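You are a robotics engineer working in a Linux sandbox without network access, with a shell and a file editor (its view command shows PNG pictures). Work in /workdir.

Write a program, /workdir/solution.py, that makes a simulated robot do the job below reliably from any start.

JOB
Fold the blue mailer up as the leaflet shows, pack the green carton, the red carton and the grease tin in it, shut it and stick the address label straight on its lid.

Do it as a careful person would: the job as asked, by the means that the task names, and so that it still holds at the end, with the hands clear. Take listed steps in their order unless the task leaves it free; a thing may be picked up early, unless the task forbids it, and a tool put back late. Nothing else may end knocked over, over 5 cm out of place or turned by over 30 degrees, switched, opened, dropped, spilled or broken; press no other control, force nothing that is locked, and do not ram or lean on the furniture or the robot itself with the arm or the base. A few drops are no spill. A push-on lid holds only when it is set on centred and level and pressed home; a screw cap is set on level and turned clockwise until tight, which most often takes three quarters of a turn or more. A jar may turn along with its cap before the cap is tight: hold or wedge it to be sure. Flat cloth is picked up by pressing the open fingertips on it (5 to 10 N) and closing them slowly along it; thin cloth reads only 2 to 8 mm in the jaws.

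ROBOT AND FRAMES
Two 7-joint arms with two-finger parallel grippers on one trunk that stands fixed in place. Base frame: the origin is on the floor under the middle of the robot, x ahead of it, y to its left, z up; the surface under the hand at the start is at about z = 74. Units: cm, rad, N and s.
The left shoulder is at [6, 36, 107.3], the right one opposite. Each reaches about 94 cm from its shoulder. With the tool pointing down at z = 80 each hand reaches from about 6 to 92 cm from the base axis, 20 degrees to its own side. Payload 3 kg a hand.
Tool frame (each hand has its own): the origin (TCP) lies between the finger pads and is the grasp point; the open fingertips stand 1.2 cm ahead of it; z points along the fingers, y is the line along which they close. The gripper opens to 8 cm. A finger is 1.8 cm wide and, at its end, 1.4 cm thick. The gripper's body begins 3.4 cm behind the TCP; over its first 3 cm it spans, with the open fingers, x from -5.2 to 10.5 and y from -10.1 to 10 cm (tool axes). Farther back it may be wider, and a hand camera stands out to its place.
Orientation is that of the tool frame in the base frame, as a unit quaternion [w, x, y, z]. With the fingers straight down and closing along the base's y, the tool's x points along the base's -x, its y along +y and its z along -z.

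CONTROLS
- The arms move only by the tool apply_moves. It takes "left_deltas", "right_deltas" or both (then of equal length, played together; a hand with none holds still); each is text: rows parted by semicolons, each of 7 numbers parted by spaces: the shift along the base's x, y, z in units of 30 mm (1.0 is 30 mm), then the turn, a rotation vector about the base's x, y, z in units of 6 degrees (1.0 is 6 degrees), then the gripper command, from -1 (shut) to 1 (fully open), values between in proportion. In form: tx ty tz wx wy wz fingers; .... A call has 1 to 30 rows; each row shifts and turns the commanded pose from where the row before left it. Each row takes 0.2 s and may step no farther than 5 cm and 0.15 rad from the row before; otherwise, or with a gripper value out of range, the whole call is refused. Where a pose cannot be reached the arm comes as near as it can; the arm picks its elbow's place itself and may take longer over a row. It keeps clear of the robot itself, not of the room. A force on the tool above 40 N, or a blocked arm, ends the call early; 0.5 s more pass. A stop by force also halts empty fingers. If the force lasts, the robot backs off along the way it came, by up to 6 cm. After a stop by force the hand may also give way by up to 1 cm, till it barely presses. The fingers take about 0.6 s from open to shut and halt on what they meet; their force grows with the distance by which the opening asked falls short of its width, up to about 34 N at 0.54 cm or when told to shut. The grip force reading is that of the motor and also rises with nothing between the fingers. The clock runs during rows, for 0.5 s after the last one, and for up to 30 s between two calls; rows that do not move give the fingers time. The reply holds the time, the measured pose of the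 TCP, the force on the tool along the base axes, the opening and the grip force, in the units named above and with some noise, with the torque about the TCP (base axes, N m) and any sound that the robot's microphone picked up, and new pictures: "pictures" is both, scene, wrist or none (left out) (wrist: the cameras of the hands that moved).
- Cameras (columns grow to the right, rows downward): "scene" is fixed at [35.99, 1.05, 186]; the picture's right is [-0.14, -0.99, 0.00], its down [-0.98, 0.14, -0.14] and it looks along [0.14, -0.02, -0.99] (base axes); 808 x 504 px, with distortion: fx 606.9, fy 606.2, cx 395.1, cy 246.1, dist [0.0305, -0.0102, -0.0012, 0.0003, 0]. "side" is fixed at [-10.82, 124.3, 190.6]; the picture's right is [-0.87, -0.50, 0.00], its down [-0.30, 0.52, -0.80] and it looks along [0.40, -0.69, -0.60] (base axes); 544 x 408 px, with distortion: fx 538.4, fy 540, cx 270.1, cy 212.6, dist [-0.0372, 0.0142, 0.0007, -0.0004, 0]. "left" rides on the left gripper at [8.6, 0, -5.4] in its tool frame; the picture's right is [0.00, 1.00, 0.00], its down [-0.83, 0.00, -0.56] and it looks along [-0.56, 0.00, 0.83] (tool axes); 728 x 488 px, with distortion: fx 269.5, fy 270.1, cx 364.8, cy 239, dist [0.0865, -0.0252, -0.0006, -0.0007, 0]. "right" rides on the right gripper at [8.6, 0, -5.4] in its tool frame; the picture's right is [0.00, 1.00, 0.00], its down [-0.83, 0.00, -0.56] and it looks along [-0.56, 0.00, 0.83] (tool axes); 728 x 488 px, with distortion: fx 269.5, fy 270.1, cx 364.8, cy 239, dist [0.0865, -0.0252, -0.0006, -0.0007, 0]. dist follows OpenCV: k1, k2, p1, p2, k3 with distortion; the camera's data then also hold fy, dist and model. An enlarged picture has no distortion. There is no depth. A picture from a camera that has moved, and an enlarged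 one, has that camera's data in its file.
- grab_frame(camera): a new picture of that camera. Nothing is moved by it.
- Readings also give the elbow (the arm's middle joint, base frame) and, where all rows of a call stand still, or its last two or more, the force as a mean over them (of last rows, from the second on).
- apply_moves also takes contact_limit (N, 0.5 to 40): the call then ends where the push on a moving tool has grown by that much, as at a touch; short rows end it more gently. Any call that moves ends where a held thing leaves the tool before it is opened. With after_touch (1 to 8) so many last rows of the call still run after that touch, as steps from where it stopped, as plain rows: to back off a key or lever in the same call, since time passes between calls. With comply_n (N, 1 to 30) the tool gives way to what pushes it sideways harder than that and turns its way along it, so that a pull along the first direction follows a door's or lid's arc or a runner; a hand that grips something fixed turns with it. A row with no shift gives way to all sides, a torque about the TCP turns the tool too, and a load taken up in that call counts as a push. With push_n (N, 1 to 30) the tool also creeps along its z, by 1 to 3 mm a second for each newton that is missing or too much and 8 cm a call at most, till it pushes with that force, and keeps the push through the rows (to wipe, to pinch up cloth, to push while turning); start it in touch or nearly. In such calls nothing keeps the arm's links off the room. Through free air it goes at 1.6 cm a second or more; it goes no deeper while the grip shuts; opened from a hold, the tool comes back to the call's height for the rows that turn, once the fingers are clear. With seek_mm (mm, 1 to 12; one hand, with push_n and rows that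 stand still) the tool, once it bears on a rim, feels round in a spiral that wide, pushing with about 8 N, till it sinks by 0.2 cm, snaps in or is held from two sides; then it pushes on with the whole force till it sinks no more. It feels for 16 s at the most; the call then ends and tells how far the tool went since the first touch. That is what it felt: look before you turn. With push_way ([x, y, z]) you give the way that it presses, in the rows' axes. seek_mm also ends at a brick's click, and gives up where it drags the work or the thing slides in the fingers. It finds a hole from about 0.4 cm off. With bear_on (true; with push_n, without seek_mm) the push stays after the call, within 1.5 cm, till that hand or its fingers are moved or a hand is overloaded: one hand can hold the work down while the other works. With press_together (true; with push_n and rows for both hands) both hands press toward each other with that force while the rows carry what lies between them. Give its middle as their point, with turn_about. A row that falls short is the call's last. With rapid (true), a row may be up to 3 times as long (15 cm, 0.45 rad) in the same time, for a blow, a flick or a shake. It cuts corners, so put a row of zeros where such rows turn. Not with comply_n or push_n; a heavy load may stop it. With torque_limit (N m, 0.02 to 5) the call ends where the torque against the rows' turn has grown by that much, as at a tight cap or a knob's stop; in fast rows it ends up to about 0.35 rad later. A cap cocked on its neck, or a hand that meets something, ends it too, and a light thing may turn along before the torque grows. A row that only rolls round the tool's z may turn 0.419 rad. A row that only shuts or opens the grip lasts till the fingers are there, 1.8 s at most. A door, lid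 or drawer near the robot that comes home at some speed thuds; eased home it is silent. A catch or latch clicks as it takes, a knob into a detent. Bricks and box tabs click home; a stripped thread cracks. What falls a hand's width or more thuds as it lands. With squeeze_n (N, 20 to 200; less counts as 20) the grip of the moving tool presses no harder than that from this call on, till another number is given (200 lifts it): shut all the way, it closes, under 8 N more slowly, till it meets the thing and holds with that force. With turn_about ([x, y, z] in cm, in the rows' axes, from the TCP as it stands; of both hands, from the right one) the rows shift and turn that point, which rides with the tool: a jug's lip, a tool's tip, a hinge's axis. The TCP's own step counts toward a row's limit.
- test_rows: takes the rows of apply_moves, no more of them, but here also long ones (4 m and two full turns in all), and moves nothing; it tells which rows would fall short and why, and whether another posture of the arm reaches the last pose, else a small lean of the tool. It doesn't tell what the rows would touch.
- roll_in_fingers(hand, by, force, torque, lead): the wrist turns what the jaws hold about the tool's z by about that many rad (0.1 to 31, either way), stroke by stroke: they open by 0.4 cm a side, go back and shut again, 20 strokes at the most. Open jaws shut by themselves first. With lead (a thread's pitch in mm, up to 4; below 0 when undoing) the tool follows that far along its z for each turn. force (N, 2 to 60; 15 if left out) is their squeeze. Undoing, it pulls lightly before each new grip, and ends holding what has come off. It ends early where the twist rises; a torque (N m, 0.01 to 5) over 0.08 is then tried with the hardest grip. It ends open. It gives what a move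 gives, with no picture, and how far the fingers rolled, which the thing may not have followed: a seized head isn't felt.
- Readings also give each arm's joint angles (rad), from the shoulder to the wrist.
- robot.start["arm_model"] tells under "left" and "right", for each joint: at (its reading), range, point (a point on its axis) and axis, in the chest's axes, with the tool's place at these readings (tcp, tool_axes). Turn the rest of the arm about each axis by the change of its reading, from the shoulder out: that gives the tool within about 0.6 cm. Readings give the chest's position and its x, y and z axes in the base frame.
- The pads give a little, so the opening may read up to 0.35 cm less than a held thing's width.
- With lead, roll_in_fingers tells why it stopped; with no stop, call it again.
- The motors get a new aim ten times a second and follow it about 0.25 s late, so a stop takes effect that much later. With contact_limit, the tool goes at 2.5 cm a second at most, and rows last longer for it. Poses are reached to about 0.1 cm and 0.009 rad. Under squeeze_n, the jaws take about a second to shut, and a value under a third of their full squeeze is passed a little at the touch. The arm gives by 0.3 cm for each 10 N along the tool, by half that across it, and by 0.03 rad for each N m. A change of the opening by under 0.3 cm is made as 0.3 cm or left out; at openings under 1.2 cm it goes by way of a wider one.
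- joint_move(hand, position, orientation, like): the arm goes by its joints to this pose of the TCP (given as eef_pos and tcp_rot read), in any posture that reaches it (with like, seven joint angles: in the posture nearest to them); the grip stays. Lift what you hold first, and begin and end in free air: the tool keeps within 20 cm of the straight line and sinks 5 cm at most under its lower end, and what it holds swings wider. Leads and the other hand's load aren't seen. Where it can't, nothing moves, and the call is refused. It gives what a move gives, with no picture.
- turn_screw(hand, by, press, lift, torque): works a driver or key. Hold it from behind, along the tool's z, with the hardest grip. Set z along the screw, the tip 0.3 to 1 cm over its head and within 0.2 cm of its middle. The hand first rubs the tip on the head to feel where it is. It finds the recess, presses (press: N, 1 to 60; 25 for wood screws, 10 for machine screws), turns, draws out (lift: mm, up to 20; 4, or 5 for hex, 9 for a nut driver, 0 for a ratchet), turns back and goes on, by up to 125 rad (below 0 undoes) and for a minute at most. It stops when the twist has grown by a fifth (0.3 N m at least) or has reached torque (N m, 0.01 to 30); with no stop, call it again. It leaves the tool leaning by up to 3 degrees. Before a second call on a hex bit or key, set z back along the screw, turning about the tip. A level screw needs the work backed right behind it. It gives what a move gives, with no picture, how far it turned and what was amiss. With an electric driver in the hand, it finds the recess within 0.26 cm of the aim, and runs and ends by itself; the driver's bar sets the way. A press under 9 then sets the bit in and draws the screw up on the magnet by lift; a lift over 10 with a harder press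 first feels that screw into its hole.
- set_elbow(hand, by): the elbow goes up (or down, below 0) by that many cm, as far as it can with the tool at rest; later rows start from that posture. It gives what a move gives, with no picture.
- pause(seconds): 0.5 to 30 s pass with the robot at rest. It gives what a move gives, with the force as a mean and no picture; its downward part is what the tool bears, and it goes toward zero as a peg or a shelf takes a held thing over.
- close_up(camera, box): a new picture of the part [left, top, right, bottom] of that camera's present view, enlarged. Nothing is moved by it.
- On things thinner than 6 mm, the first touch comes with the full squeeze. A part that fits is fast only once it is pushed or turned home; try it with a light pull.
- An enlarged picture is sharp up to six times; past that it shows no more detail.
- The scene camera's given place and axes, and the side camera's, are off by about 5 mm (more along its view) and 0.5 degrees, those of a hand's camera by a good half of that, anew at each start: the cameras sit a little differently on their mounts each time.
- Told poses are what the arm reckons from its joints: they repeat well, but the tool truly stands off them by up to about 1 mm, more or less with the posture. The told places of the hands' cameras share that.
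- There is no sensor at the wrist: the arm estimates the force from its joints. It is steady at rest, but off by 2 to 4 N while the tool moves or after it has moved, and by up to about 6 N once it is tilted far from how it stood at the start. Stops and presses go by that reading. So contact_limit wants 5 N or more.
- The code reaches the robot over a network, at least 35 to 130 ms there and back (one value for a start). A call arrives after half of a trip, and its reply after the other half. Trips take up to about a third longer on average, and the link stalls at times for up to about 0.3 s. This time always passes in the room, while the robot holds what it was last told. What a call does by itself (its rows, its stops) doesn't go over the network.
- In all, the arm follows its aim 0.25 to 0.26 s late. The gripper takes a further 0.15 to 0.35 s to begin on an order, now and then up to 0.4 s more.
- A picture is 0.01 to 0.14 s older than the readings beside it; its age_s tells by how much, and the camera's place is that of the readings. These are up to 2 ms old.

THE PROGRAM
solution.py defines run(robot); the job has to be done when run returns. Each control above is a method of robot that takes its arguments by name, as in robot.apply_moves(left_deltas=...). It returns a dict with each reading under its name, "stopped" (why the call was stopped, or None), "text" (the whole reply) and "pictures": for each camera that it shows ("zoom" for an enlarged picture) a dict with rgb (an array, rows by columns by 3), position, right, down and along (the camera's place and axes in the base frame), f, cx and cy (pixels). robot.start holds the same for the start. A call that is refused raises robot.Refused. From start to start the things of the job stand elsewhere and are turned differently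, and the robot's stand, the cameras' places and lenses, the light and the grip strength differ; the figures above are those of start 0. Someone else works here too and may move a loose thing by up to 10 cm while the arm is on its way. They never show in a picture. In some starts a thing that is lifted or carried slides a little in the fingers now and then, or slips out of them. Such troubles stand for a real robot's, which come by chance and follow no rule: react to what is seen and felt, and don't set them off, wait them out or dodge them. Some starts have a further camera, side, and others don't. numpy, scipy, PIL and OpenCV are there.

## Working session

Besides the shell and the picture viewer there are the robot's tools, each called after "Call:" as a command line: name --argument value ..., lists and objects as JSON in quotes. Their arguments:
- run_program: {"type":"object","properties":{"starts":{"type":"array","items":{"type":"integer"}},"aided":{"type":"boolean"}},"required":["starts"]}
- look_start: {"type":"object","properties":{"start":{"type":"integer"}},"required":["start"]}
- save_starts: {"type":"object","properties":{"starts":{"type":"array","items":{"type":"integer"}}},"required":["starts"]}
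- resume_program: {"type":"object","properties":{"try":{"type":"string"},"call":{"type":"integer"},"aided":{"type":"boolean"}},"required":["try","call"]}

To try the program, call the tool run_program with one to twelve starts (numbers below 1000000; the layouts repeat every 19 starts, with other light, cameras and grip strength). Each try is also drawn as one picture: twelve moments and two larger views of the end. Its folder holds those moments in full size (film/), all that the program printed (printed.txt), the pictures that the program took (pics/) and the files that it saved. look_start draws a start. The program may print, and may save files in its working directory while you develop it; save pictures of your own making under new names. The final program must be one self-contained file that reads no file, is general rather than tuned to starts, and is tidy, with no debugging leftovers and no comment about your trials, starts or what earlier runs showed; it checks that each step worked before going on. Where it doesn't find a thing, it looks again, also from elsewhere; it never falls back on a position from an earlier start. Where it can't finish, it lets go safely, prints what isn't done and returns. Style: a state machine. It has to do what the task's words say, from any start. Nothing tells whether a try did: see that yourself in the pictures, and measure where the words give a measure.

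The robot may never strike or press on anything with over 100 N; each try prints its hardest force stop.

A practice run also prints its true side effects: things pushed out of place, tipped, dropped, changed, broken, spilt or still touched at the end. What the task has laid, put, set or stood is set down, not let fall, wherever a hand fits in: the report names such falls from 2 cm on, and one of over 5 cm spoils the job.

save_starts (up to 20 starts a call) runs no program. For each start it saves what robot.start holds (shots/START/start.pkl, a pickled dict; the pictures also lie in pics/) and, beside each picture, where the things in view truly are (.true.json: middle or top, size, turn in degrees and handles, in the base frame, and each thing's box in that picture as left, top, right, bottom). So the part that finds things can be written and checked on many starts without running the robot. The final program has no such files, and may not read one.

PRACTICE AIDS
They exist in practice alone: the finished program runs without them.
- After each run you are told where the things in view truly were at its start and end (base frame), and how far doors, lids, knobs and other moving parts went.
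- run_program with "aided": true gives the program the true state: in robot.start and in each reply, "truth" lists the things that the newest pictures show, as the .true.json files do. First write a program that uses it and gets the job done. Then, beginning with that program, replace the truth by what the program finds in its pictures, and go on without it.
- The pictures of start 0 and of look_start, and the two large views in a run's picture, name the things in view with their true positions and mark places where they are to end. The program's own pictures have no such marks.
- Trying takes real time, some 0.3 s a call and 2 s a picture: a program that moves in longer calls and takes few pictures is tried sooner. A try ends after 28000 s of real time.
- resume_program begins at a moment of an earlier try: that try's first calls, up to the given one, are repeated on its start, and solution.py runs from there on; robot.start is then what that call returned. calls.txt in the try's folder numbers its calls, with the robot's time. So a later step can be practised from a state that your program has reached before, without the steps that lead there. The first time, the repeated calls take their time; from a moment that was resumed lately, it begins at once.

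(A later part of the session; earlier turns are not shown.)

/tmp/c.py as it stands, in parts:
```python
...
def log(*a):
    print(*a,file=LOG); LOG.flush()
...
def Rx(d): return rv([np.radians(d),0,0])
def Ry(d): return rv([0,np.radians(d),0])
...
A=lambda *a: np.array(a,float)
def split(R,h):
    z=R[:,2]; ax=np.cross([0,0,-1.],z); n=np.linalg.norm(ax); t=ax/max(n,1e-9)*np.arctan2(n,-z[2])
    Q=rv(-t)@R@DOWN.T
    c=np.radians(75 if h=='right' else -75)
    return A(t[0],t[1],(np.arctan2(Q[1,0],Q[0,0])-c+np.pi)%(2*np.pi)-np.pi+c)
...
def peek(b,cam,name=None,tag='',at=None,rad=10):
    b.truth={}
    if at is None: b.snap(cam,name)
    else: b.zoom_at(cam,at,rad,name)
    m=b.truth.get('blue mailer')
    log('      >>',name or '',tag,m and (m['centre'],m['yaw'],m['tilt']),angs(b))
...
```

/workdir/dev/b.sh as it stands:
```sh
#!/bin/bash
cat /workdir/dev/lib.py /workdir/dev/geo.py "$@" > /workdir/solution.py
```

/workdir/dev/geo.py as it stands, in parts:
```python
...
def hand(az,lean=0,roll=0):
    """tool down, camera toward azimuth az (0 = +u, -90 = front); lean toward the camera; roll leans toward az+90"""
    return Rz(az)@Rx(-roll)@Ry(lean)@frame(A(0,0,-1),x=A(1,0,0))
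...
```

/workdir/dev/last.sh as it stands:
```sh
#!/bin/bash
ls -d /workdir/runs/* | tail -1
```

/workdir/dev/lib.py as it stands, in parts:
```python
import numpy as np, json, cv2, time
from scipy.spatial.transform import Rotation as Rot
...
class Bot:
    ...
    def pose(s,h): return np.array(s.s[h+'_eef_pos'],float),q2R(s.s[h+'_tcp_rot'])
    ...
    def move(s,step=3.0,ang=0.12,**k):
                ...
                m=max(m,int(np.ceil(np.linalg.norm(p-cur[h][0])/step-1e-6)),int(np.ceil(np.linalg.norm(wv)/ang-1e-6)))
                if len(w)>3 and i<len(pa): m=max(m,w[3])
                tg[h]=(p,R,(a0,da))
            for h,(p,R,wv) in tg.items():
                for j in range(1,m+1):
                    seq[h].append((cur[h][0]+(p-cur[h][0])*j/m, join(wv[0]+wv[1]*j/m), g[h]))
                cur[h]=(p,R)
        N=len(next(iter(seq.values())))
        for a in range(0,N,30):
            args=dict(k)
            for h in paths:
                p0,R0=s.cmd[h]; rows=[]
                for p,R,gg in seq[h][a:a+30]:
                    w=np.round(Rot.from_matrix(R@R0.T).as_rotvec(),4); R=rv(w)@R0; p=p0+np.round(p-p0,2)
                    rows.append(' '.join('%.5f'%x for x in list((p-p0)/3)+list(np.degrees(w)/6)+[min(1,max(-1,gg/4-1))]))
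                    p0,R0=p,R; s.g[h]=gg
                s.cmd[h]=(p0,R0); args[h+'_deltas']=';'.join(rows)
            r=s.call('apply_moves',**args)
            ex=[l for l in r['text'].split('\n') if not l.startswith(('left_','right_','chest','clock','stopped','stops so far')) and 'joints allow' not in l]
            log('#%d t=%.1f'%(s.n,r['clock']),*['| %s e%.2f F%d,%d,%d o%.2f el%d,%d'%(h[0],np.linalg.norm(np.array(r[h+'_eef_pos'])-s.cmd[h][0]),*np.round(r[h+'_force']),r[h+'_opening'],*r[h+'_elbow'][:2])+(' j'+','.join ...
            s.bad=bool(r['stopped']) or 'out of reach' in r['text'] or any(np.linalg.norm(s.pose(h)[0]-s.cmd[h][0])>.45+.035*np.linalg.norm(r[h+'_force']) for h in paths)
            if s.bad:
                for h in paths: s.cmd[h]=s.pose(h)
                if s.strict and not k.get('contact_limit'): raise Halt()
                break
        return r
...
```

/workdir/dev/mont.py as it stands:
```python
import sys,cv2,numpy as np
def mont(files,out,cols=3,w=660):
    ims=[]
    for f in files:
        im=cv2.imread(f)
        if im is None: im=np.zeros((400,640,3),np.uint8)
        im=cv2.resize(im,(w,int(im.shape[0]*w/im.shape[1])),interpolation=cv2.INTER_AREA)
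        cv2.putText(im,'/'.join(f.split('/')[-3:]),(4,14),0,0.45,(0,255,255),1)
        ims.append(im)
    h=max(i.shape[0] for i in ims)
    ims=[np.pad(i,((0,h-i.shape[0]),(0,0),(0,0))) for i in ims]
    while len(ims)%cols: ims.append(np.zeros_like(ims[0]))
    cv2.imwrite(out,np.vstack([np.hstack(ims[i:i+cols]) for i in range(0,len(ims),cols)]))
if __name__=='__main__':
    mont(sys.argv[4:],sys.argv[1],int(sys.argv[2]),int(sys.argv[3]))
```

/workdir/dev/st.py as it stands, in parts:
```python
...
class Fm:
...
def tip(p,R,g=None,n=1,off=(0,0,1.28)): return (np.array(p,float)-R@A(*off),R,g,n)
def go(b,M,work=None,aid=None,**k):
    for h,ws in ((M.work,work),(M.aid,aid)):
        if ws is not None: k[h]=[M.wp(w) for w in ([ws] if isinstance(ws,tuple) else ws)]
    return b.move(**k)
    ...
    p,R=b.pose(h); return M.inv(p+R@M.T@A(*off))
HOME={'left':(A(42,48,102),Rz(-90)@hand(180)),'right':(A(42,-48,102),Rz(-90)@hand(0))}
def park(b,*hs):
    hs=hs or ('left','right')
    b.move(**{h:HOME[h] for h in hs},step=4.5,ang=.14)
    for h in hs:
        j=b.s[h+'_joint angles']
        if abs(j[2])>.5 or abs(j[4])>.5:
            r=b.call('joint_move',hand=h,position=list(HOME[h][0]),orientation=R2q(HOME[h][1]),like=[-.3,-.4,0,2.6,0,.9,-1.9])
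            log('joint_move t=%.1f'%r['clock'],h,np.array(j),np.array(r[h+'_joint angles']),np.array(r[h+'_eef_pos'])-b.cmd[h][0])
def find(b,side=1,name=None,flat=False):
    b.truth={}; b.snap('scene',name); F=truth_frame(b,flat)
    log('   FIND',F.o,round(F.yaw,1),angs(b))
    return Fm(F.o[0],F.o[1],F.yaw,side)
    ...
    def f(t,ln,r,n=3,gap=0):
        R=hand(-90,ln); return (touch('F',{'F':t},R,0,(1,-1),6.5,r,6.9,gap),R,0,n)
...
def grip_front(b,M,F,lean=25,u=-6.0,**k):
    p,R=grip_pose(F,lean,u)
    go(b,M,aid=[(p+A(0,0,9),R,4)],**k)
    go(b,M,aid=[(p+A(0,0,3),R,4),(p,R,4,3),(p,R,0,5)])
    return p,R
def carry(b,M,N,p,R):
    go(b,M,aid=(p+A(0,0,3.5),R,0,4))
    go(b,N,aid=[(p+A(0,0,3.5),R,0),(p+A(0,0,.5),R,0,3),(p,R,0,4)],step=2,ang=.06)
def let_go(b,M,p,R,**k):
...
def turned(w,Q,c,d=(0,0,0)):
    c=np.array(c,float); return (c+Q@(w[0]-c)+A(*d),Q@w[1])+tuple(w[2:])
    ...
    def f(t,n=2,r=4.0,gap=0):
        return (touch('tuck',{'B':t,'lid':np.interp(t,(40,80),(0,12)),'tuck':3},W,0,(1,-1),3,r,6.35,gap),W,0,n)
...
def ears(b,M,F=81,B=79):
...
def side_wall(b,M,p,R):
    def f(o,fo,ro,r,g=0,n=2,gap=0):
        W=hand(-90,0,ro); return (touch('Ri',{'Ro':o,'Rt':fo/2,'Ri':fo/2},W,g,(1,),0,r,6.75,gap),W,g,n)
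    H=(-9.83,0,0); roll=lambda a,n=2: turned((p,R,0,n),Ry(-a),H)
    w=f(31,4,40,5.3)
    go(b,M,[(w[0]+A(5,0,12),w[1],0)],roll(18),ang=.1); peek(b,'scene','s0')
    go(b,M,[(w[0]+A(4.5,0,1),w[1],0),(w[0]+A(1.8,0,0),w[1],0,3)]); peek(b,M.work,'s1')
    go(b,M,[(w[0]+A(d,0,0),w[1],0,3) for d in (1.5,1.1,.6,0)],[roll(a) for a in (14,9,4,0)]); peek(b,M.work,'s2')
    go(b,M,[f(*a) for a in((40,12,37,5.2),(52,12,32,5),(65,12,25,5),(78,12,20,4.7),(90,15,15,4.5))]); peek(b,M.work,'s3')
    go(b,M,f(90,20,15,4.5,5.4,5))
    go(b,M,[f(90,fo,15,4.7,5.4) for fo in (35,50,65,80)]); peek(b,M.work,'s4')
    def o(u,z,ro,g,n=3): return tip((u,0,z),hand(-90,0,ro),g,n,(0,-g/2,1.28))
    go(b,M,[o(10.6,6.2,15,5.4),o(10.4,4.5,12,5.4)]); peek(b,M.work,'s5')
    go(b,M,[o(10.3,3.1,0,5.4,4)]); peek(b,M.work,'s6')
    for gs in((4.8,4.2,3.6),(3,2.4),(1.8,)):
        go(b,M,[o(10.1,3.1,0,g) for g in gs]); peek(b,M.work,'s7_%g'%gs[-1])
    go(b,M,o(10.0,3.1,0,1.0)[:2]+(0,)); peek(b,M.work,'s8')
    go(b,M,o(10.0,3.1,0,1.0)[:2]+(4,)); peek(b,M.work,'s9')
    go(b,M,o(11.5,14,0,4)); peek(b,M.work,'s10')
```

View /workdir/v/m1.png

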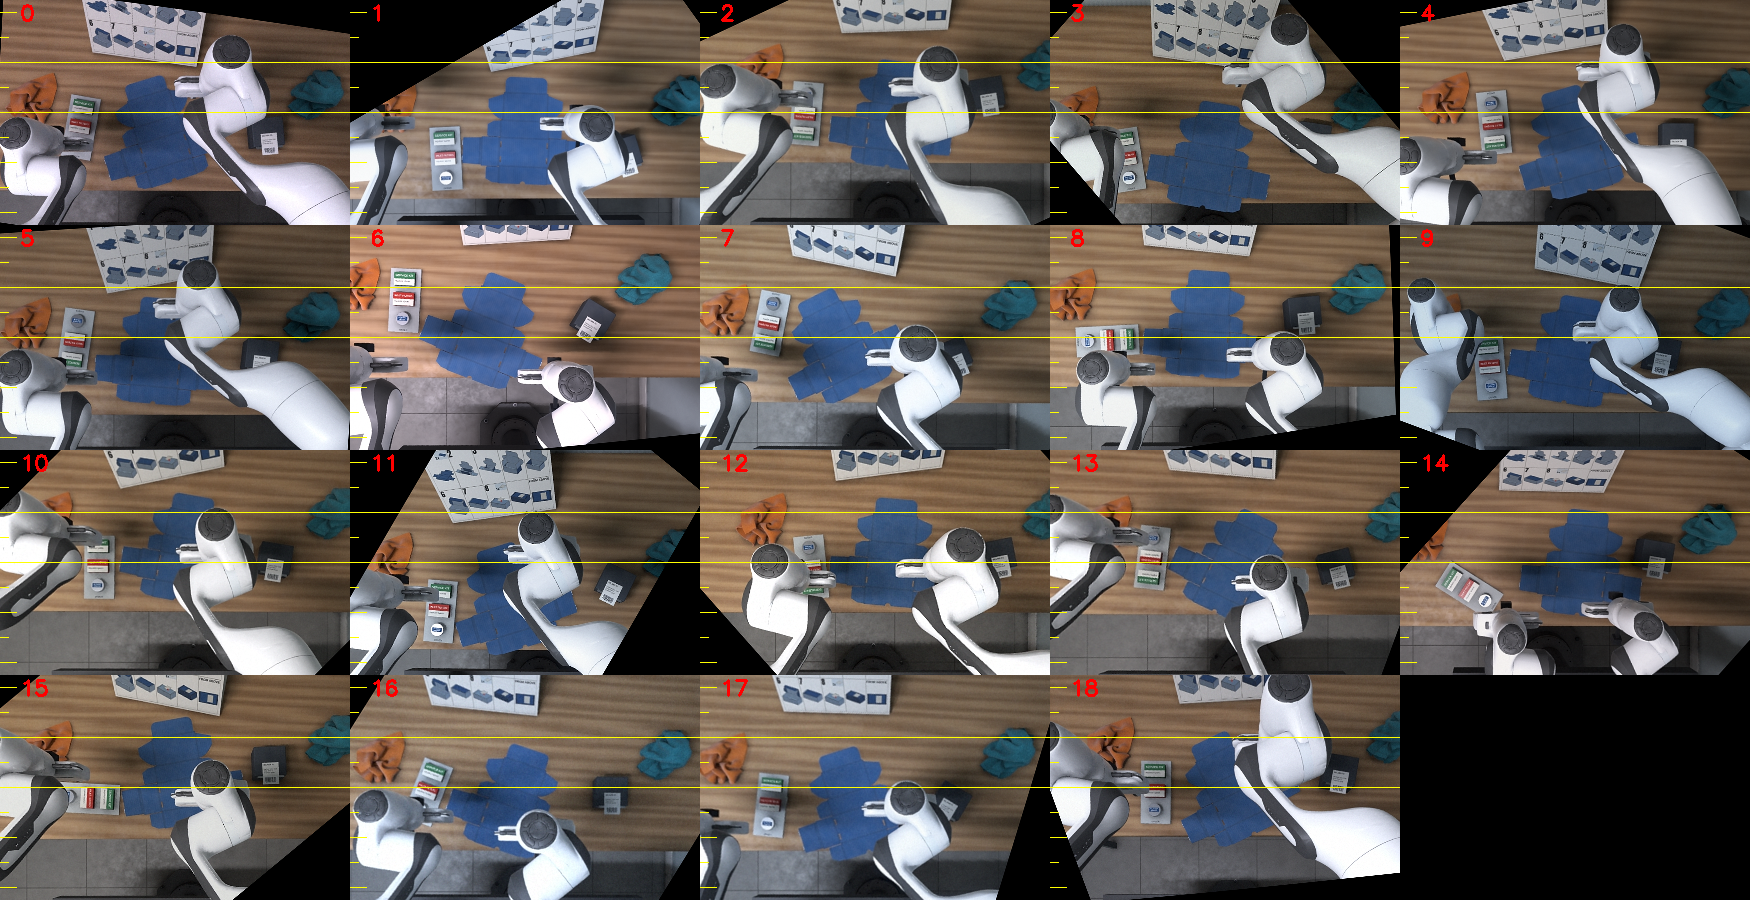

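```bash
cd /workdir && python3 - <<'E'
s=open('/workdir/dev/st.py').read()
s=s.replace("A(42,48,102)","A(62,46,98)").replace("A(42,-48,102)","A(62,-46,98)").replace("like=[-.3,-.4,0,2.6,0,.9,-1.9]","like=[-.2,.25,0,2.1,0,.8,-1.75]").replace("abs(j[2])>.5 or abs(j[4])>.5","abs(j[2])>.3 or abs(j[4])>.3")
a=s.index("    H=(-9.83,0,0); roll="); z=s.index("    go(b,M,f(90,20,15,4.5,5.4,5))")
s=s[:a]+'''    lift=lambda k,n=2: turned((p,R,0,n),Rx(12*max(k,0))@Ry(-4*max(k,0)),p,(0,0,7*k))
    W=hand(-90,0,25); e=lambda u,z,n=2: tip((u,-1,z),W,0,n,(0,1.45,1.28))
    go(b,M,e(28,16),[lift(.3,3),lift(1,5)]); peek(b,'scene','s0')
    go(b,M,[e(26,3.6),e(23.2,3.3,4)]); peek(b,M.work,'s1')
    go(b,M,[e(23.1,3.3,3),e(22.8,3.3,3),e(22.4,3.3,3),e(22.2,3.3,3)],[lift(k) for k in (.6,.3,.1,-.02)]); peek(b,M.work,'s2')
    go(b,M,[f(*a) for a in((30,14,25,4.8),(40,14,25,4.8),(52,14,25,4.8),(65,14,25,4.8),(78,14,20,4.7),(90,15,15,4.5))]); peek(b,M.work,'s3')
'''+s[z:]
s=s.replace("def carry(b,M,N,p,R):\n    go(b,M,aid=(p+A(0,0,3.5),R,0,4))\n    go(b,N,aid=[(p+A(0,0,3.5),R,0)","def carry(b,M,N,p,R,h=3.5):\n    go(b,M,aid=(p+A(0,0,h),R,0,4))\n    go(b,N,aid=[(p+A(0,0,h),R,0)")
open('/workdir/dev/st.py','w').write(s)
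E
cat > dev/e19.py <<'E'
def main(b):
    b.joints=True
    park(b); N=find(b,-1)
    p,R=grip_front(b,N,81,15,-5.5)
    M=Fm(58.5,2.7,-90,-1); carry(b,N,M,p,R,1.5); peek(b,'scene')
    ears(b,M,B=74)
    side_wall(b,M,p,R)
E
dev/b.sh dev/st.py dev/e19.py
```

```text
(no output)
```

Call:
resume_program --try "049_start0" --call 59 --aided true

```text
start 0: the program ran to its end; ended at 241 s after 36 calls; force stops 0; side effects: order box front is still touched; order box left inner is still touched; picture: runs/052_start0/film.png
truly, at the start (base frame, cm): blue mailer middle [46.0, 2.7, 74.1], turned -73.0 degrees; green carton middle [63.1, 35.1, 75.6], turned -100.0 degrees; blue mailer inside top [46.3, 2.9, 74.3], turned -73.0 degrees; red carton middle [55.4, 36.4, 75.6], turned -100.0 degrees; grease tin middle [47.9, 37.7, 75.6], turned -100.0 degrees; address label middle [48.1, -36.6, 81.5], turned -85.0 degrees; order board middle [55.2, 36.4, 74.4], turned -100.0 degrees; blue mailer left inner wall middle [39.8, 22.6, 74.1], turned to 0.0 degrees (shut 90.0, open 0.0); blue mailer left wall top middle [40.9, 19.0, 74.1], turned to 0.0 degrees (shut 90.0, open 0.0); blue mailer left back ear middle [50.9, 16.9, 74.1], turned to 0.0 degrees (shut 90.0, open 0.0); blue mailer left outer wall middle [42.0, 15.4, 74.1], turned to -0.0 degrees (shut 90.0, open 0.0); blue mailer left lid wing middle [59.8, 18.9, 74.1], turned to 0.0 degrees (shut 90.0, open 0.0); blue mailer right back ear middle [58.1, -6.1, 74.1], turned to 0.0 degrees (shut 90.0, open 0.0); blue mailer right wall top middle [51.0, -13.6, 74.1], turned to 0.0 degrees (shut 90.0, open 0.0); blue mailer right outer wall middle [49.9, -10.0, 74.1], turned to -0.0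 degrees (shut 90.0, open 0.0); blue mailer right inner wall middle [52.2, -17.1, 74.1], turned to 0.0 degrees (shut 90.0, open 0.0)
truly, at the end (base frame, cm): blue mailer middle [58.3, 2.7, 74.1], turned -90.0 degrees; green carton middle [63.1, 35.1, 75.6], turned -100.0 degrees; blue mailer inside top [58.7, 2.7, 74.3], turned -90.0 degrees; red carton middle [55.4, 36.4, 75.6], turned -100.0 degrees; grease tin middle [47.9, 37.7, 75.6], turned -100.0 degrees; address label middle [48.1, -36.6, 81.5], turned -85.0 degrees; blue mailer left inner wall middle [58.2, 10.0, 79.0], turned to 101.0 degrees (shut 90.0, open 0.0); blue mailer left outer wall middle [58.2, 12.6, 77.6], turned to 88.8 degrees (shut 90.0, open 0.0); blue mailer left wall top middle [58.2, 12.5, 81.3], turned to 39.7 degrees (shut 90.0, open 0.0); blue mailer left front ear middle [54.5, 12.2, 77.8], turned to 89.3 degrees (shut 90.0, open 0.0); blue mailer left back ear middle [62.8, 12.3, 78.2], turned to 89.0 degrees (shut 90.0, open 0.0); blue mailer front wall middle [52.1, 2.7, 77.5], turned to 81.1 degrees (shut 90.0, open 0.0); blue mailer right front ear middle [52.1, -9.3, 77.4], turned to -1.0 degrees (shut 90.0, open 0.0); blue mailer back wall middle [65.2, 2.7, 77.4], turned to 67.8 degrees (shut 90.0, open 0.0); blue mailer right outer wall middle [58.3, -10.6, 74.2], turned to 0.4 degrees (shut 90.0, open 0.0); blue mailer left lid wing middle [68.5, 14.0, 85.6], turned to 0.1 degrees (shut 90.0, open 0.0)
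truly, parts that move: blue mailer left inner wall turns from 90 (shut) to 0 (open) degrees: 0 at the start, 0 to 101.1 on the way, 101 at the end; blue mailer left wall top turns from 90 (shut) to 0 (open) degrees: 0 at the start, -0.4 to 58.5 on the way, 39.7 at the end; blue mailer left back ear turns from 90 (shut) to 0 (open) degrees: 0 at the start, -1.2 to 141 on the way, 89 at the end; blue mailer left outer wall turns from 90 (shut) to 0 (open) degrees: -0 at the start, -0 to 91.8 on the way, 88.8 at the end; blue mailer left lid wing turns from 90 (shut) to 0 (open) degrees: 0 at the start, 0 to 0.1 on the way, 0.1 at the end; blue mailer right back ear turns from 90 (shut) to 0 (open) degrees: 0 at the start, -1.2 to 0 on the way, -1.2 at the end; blue mailer right wall top turns from 90 (shut) to 0 (open) degrees: 0 at the start, 0 to 0 on the way, -0 at the end; blue mailer right outer wall turns from 90 (shut) to 0 (open) degrees: -0 at the start, -0 to 0.7 on the way, 0.4 at the end
```

```bash
cd /workdir && d=$(dev/last.sh); echo $d; cat $d/log.txt | cut -c1-200
```

```text
/workdir/runs/052_start0
#1 t=175.4 | l e0.05 F0,1,-3 o7.96 el19,38 j-0.1,0.2,-0.1,2.1,0.0,0.9,-1.8 | r e0.10 F0,0,0 o0.00 el19,-37 j0.1,0.2,-0.3,2.1,0.1,0.9,-1.8 
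   FIND [47.5  2.7 74. ] -90.0 LB=-1.2 Rw=0.5
#3 t=179.4 | r e0.07 F1,0,0 o4.00 el14,-28 j0.6,0.1,0.2,2.6,0.4,0.1,-1.2 
#4 t=182.8 | r e0.03 F0,0,0 o0.27 el22,-24 j0.5,0.4,0.4,2.6,0.6,-0.1,-1.4 
#5 t=185.0 | r e0.08 F0,2,0 o0.27 el20,-24 j0.5,0.4,0.3,2.6,0.6,-0.1,-1.4 
#6 t=188.2 | r e0.09 F-1,1,0 o0.27 el25,-24 j0.5,0.5,0.2,2.3,0.5,0.1,-1.4 
      >>   ([58.4, 2.7, 74.2], -90.0, 0) B=74 F=81 lid=1 RB=-1.2 LF=-1 RF=-1 Rw=0.5
#8 t=192.1 | l e0.06 F0,3,0 o7.96 el34,33 j0.0,0.8,0.2,1.7,0.6,0.6,-1.8 
      >> e0  ([58.4, 2.7, 74.2], -90.0, 0) B=72.4 F=81.1 LB=-1.2 RB=-1.2 RF=-1
#10 t=197.3 | l e0.05 F-2,1,-1 o7.94 el26,21 j0.7,0.6,-0.3,2.1,0.6,0.5,-0.0 
      >> e2  ([58.4, 2.7, 74.2], -90.0, 0) B=69.7 F=80.9 LB=141 LF=-1 RF=-1
#13 t=205.6 | l e0.07 F0,0,-1 o7.96 el20,26 j0.8,0.3,-0.5,2.3,0.3,0.6,0.1 
      >> e3  ([58.4, 2.7, 74.2], -90.0, 0) F=81 LB=79.5 LF=-1 RF=-1
#15 t=210.7 | l e0.04 F0,2,0 o7.94 el23,21 j0.8,0.5,-0.4,2.2,0.4,0.5,0.1 
      >> e4  ([58.4, 2.7, 74.2], -90.0, 0) F=81.1 LB=79.4 LF=134.2 RF=-1
#18 t=219.2 | l e0.04 F-1,0,-3 o7.96 el17,29 j0.9,0.2,-0.6,2.4,0.2,0.7,0.2 
      >> e5  ([58.4, 2.7, 74.2], -90.0, 0) B=67.8 F=81 RB=-1.2 LF=77.4 RF=-1
#20 t=221.6 | l e0.04 F1,0,-1 o0.00 el20,32 j0.5,0.2,-0.6,2.3,0.8,0.8,-0.6 | r e0.14 F1,2,-1 o0.27 el22,-26 j0.4,0.4,0.3,2.4,0.5,-0.1,-1.5 
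      >> s0  ([59.0, 3.3, 79.8], -89.0, 21) B=67.9 F=48.4 Ro=0.7 RB=-1.2 LF=77.4 RF=-1
#22 t=224.2 | l e0.40 F1,9,-2 o0.00 el27,28 j0.5,0.5,-0.4,2.2,1.1,0.7,-0.8 
      >> s1  ([58.9, 2.8, 79.6], -89.0, 21) B=67.9 F=48.9 Lo=0.7 Ro=0.7 LF=77.4 RF=-1
#24 t=227.3 | l e0.10 F-1,5,-2 o0.00 el27,27 j0.5,0.5,-0.4,2.2,1.1,0.7,-0.8 | r e0.21 F1,-3,6 o0.29 el25,-24 j0.5,0.5,0.2,2.3,0.5,0.1,-1.4 
      >> s2  ([58.6, 2.5, 74.1], -91.0, 0) B=68 F=80.4 Lo=11.8 Ro=0.6 Li=10.1 Lt=10.6 LF=77.3 RF=-1
#26 t=230.4 | l e0.06 F0,3,-2 o0.00 el21,24 j0.8,0.4,-0.5,2.2,0.7,0.6,-0.2 
      >> s3  ([58.4, 2.7, 74.2], -90.0, 0) F=80.7 Lo=90.3 Ro=0.5 Li=6.1 Lt=6.9 LB=90.2 LF=89.9 RF=-1
#28 t=232.2 | l e0.11 F1,0,-1 o5.38 el21,25 j0.8,0.4,-0.5,2.2,0.7,0.6,-0.2 
#29 t=234.3 | l e0.11 F-1,3,2 o5.38 el23,21 j0.8,0.5,-0.4,2.1,0.8,0.6,-0.2 
      >> s4  ([58.4, 2.7, 74.1], -90.0, 0) B=68.2 F=80.8 Lo=91.8 Li=14.4 Lt=58.5 LB=100.8 LF=100.4 RF=-1
#31 t=236.2 | l e0.14 F0,1,3 o5.38 el24,20 j0.8,0.6,-0.4,2.1,0.8,0.6,-0.2 
      >> s5  ([58.3, 2.7, 74.1], -90.0, 0) B=68 F=80.9 Lo=89.9 Li=57.1 Lt=56.2 LB=95.7 LF=89.6 RF=-1
#33 t=238.4 | l e0.16 F0,0,2 o5.38 el26,22 j0.7,0.6,-0.2,2.1,0.2,0.5,0.3 
      >> s6  ([58.3, 2.8, 74.2], -90.0, 0) B=67.9 F=81 Lo=89.7 Li=87.3 Lt=46.7 LB=92.2 LF=89.5 RF=-1
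#35 t=240.7 | l e0.43 F0,0,1 o4.30 el26,22 j0.7,0.6,-0.2,2.1,0.2,0.5,0.3 stopped in row 6 (left hand): the held thing left the tool; the commanded pose is now the measu
HALT
      >> halt  ([58.3, 2.7, 74.1], -90.0, 0) B=67.8 F=81.1 Lo=88.8 Li=101 Lt=39.6 LB=89 LF=89.3 RF=-1
```

```bash
cd /workdir && d=$(dev/last.sh); python3 dev/mont.py v/m1.png 3 560 $d/s0.png $d/s1.png $d/s2.png $d/s3.png $d/s4.png $d/s6.png; python3 - <<'E'
s=open('/workdir/dev/lib.py').read()
s=s.replace("""        for a in range(0,N,30):
""","""        a=-30
        while a+30<N:
            a+=30
""")
s=s.replace("""            s.bad=bool""","""            if 'left the tool' in (r['stopped'] or ''):
                for h in paths: s.cmd[h]=s.pose(h)
                a+=int(re.search(r'row (\\d+)',r['stopped']).group(1))-31; continue
            s.bad=bool""").replace("import numpy as np,","import re, numpy as np,")
open('/workdir/dev/lib.py','w').write(s)
E
tail -8 $d/calls.txt
```

```text
88 234.3 s apply_moves
89 234.4 s grab_frame
90 236.2 s apply_moves
91 236.3 s grab_frame
92 238.4 s apply_moves
93 238.5 s grab_frame
94 240.7 s apply_moves
95 240.7 s grab_frame
```

View /workdir/v/m1.png

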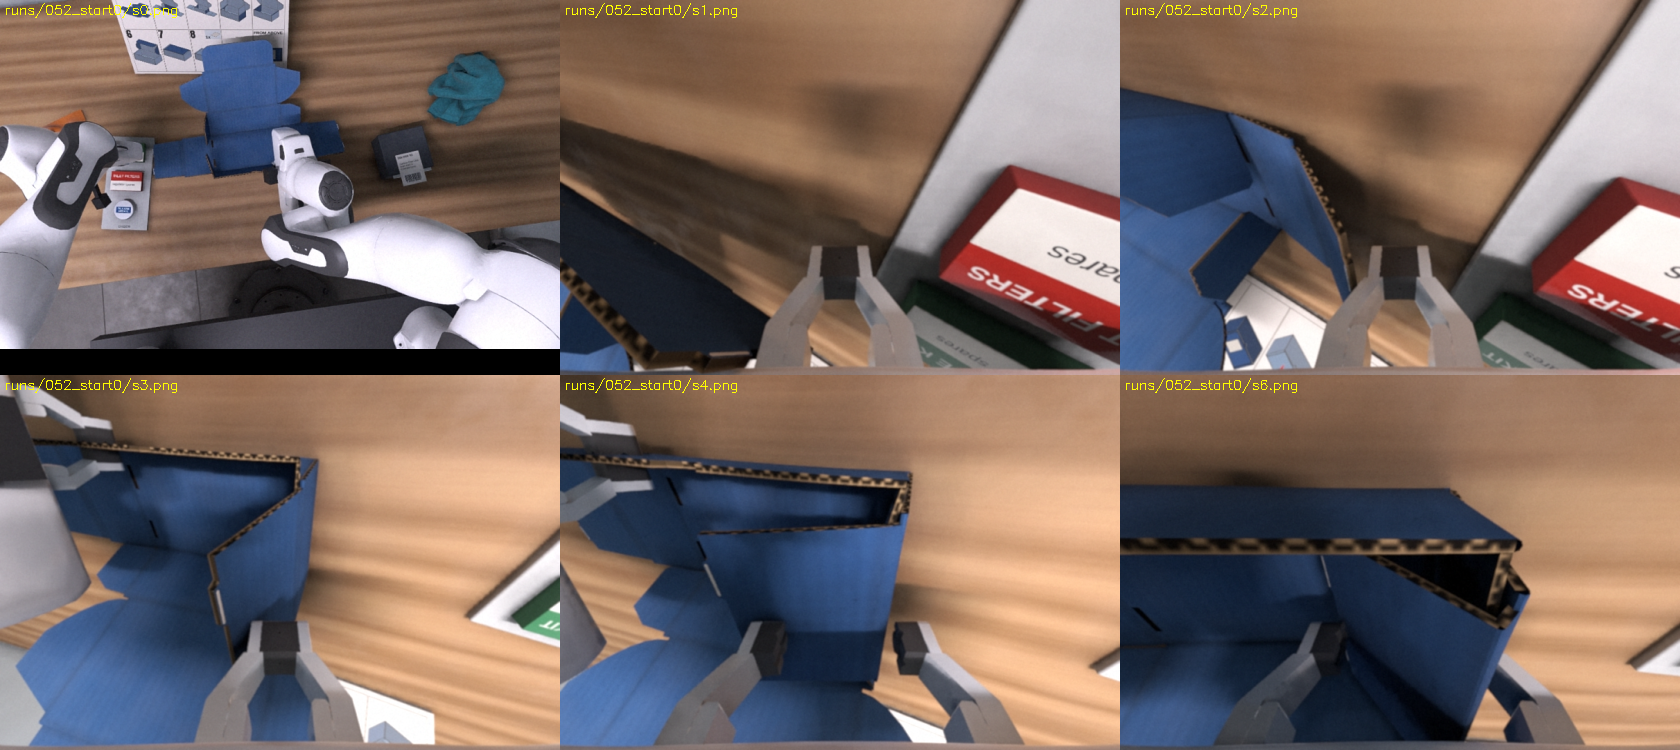

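```bash
cd /workdir && cat > dev/e20.py <<'E'
def main(b):
    M=Fm(58.5,2.7,-90,-1)
    def o(u,z,ro,g,n=3): return tip((u,0,z),hand(-90,0,ro),g,n,(0,-g/2,1.28))
    for gs in((4.8,4.2,3.6),(3,2.4),(1.8,)):
        go(b,M,[o(10.1,3.1,0,g) for g in gs]); peek(b,M.work,'s7_%g'%gs[-1])
    r=go(b,M,o(10.0,3.1,0,1.0)[:2]+(0,)); peek(b,M.work,'s8'); log([l for l in r['text'].split('\n') if not l.startswith(('left_','right_','chest'))])
    go(b,M,o(10.0,3.1,0,1.0)[:2]+(4,)); peek(b,M.work,'s9')
    go(b,M,o(11.5,14,0,4)); peek(b,M.work,'s10'); peek(b,M.aid,'s11'); peek(b,'scene','s12')
E
dev/b.sh dev/st.py dev/e20.py
```

```text
(no output)
```

Call:
resume_program --try "052_start0" --call 93 --aided true

```text
start 0: the program ran to its end; ended at 248 s after 10 calls; force stops 0; side effects: order box front is still touched; order box left inner is still touched; picture: runs/053_start0/film.png
truly, at the start (base frame, cm): blue mailer middle [46.0, 2.7, 74.1], turned -73.0 degrees; green carton middle [63.1, 35.1, 75.6], turned -100.0 degrees; blue mailer inside top [46.3, 2.9, 74.3], turned -73.0 degrees; red carton middle [55.4, 36.4, 75.6], turned -100.0 degrees; grease tin middle [47.9, 37.7, 75.6], turned -100.0 degrees; address label middle [48.1, -36.6, 81.5], turned -85.0 degrees; order board middle [55.2, 36.4, 74.4], turned -100.0 degrees; blue mailer left inner wall middle [39.8, 22.6, 74.1], turned to 0.0 degrees (shut 90.0, open 0.0); blue mailer left wall top middle [40.9, 19.0, 74.1], turned to 0.0 degrees (shut 90.0, open 0.0); blue mailer left back ear middle [50.9, 16.9, 74.1], turned to 0.0 degrees (shut 90.0, open 0.0); blue mailer left outer wall middle [42.0, 15.4, 74.1], turned to -0.0 degrees (shut 90.0, open 0.0); blue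 mailer left lid wing middle [59.8, 18.9, 74.1], turned to 0.0 degrees (shut 90.0, open 0.0); blue mailer right back ear middle [58.1, -6.1, 74.1], turned to 0.0 degrees (shut 90.0, open 0.0); blue mailer right wall top middle [51.0, -13.6, 74.1], turned to 0.0 degrees (shut 90.0, open 0.0); blue mailer right outer wall middle [49.9, -10.0, 74.1], turned to -0.0 degrees (shut 90.0, open 0.0); blue mailer right inner wall middle [52.2, -17.1, 74.1], turned to 0.0 degrees (shut 90.0, open 0.0)
truly, at the end (base frame, cm): blue mailer middle [58.2, 3.0, 74.1], turned -89.0 degrees; green carton middle [63.1, 35.1, 75.6], turned -100.0 degrees; blue mailer inside top [58.6, 3.0, 74.3], turned -89.0 degrees; red carton middle [55.4, 36.4, 75.6], turned -100.0 degrees; grease tin middle [47.9, 37.7, 75.6], turned -100.0 degrees; address label middle [48.1, -36.6, 81.5], turned -85.0 degrees; blue mailer left inner wall middle [58.0, 10.4, 79.0], turned to 106.7 degrees (shut 90.0, open 0.0); blue mailer left outer wall middle [58.0, 12.9, 77.6], turned to 89.1 degrees (shut 90.0, open 0.0); blue mailer left wall top middle [58.0, 12.7, 81.3], turned to 35.1 degrees (shut 90.0, open 0.0); blue mailer left front ear middle [54.3, 12.4, 77.8], turned to 89.3 degrees (shut 90.0, open 0.0); blue mailer left back ear middle [62.5, 12.6, 78.2], turned to 89.1 degrees (shut 90.0, open 0.0); blue mailer front wall middle [52.0, 2.9, 77.5], turned to 81.1 degrees (shut 90.0, open 0.0); blue mailer right front ear middle [52.2, -9.2, 77.4], turned to -1.0 degrees (shut 90.0, open 0.0); blue mailer back wall middle [65.1, 3.1, 77.4], turned to 68.2 degrees (shut 90.0, open 0.0); blue mailer right outer wall middle [58.5, -10.3, 74.2], turned to 0.3 degrees (shut 90.0, open 0.0); blue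 mailer left lid wing middle [68.2, 14.5, 85.7], turned to 0.1 degrees (shut 90.0, open 0.0)
truly, parts that move: blue mailer left inner wall turns from 90 (shut) to 0 (open) degrees: 0 at the start, 0 to 111.7 on the way, 106.7 at the end; blue mailer left wall top turns from 90 (shut) to 0 (open) degrees: 0 at the start, -0.4 to 58.5 on the way, 35.1 at the end; blue mailer left back ear turns from 90 (shut) to 0 (open) degrees: 0 at the start, -1.2 to 141 on the way, 89.1 at the end; blue mailer left outer wall turns from 90 (shut) to 0 (open) degrees: -0 at the start, -0 to 91.8 on the way, 89.1 at the end; blue mailer left lid wing turns from 90 (shut) to 0 (open) degrees: 0 at the start, 0 to 0.1 on the way, 0.1 at the end; blue mailer right back ear turns from 90 (shut) to 0 (open) degrees: 0 at the start, -1.2 to 0 on the way, -1.2 at the end; blue mailer right wall top turns from 90 (shut) to 0 (open) degrees: 0 at the start, 0 to 0 on the way, -0 at the end; blue mailer right outer wall turns from 90 (shut) to 0 (open) degrees: -0 at the start, -0 to 0.7 on the way, 0.3 at the end
```

```bash
cd /workdir && d=$(dev/last.sh); echo $d; cat $d/log.txt | cut -c1-400; python3 dev/mont.py v/m1.png 3 560 $d/s7_2.4.png $d/s8.png $d/s9.png $d/s10.png $d/s11.png $d/s12.png
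```

```text
/workdir/runs/053_start0
#1 t=240.9 | l e0.14 F1,-4,2 o3.78 el26,22 
      >> s7_3.6  ([58.3, 2.7, 74.1], -90.0, 0) B=67.9 F=81.3 Lo=89.1 Li=107.2 Lt=37.6 LB=89.1 LF=89.3 RF=-1
#3 t=242.8 | l e0.39 F0,-8,3 o3.49 el26,22 
      >> s7_2.4  ([58.2, 3.0, 74.1], -89.0, 0) B=68 F=81.1 Lo=89.3 Li=111.2 Lt=35.2 LB=89.2 LF=89.4 RF=-1
#5 t=244.1 | l e0.52 F-1,-12,2 o3.49 el26,22 
      >> s7_1.8  ([58.2, 3.1, 74.2], -89.0, 0) B=68.1 F=80.9 Lo=89.4 Li=111.6 Lt=34.7 LB=89.2 LF=89.4 RF=-1
#7 t=245.0 | l e0.66 F-2,-15,4 o3.47 el26,23 
      >> s8  ([58.2, 3.3, 74.2], -89.0, 0) B=68.1 F=80.8 Lo=89.4 Li=111.7 Lt=34.6 LB=89.2 LF=89.4 RF=-1
['clock: 245.0', "left joints allow a turn about the tool's z of: [4.712, -2.094]"]
#9 t=247.8 | l e1.10 F0,-2,1 o4.01 el26,23  ch, approached as far as the arm can: row 1 (row 1: the arm can't take that pose from this posture; short by 0.0 cm and 0.052 rad)
HALT
      >> halt  ([58.2, 3.0, 74.1], -89.0, 0) B=68.2 F=81.1 Lo=89.1 Li=106.7 Lt=35.1 LB=89.1 LF=89.3 RF=-1[ WARN:0@0.027] global loadsave.cpp:275 findDecoder imread_('/workdir/runs/053_start0/s9.png'): can't open/read file: check file path/integrity
[ WARN:0@0.029] global loadsave.cpp:275 findDecoder imread_('/workdir/runs/053_start0/s10.png'): can't open/read file: check file path/integrity
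[ WARN:0@0.030] global loadsave.cpp:275 findDecoder imread_('/workdir/runs/053_start0/s11.png'): can't open/read file: check file path/integrity
[ WARN:0@0.031] global loadsave.cpp:275 findDecoder imread_('/workdir/runs/053_start0/s12.png'): can't open/read file: check file path/integrity
```

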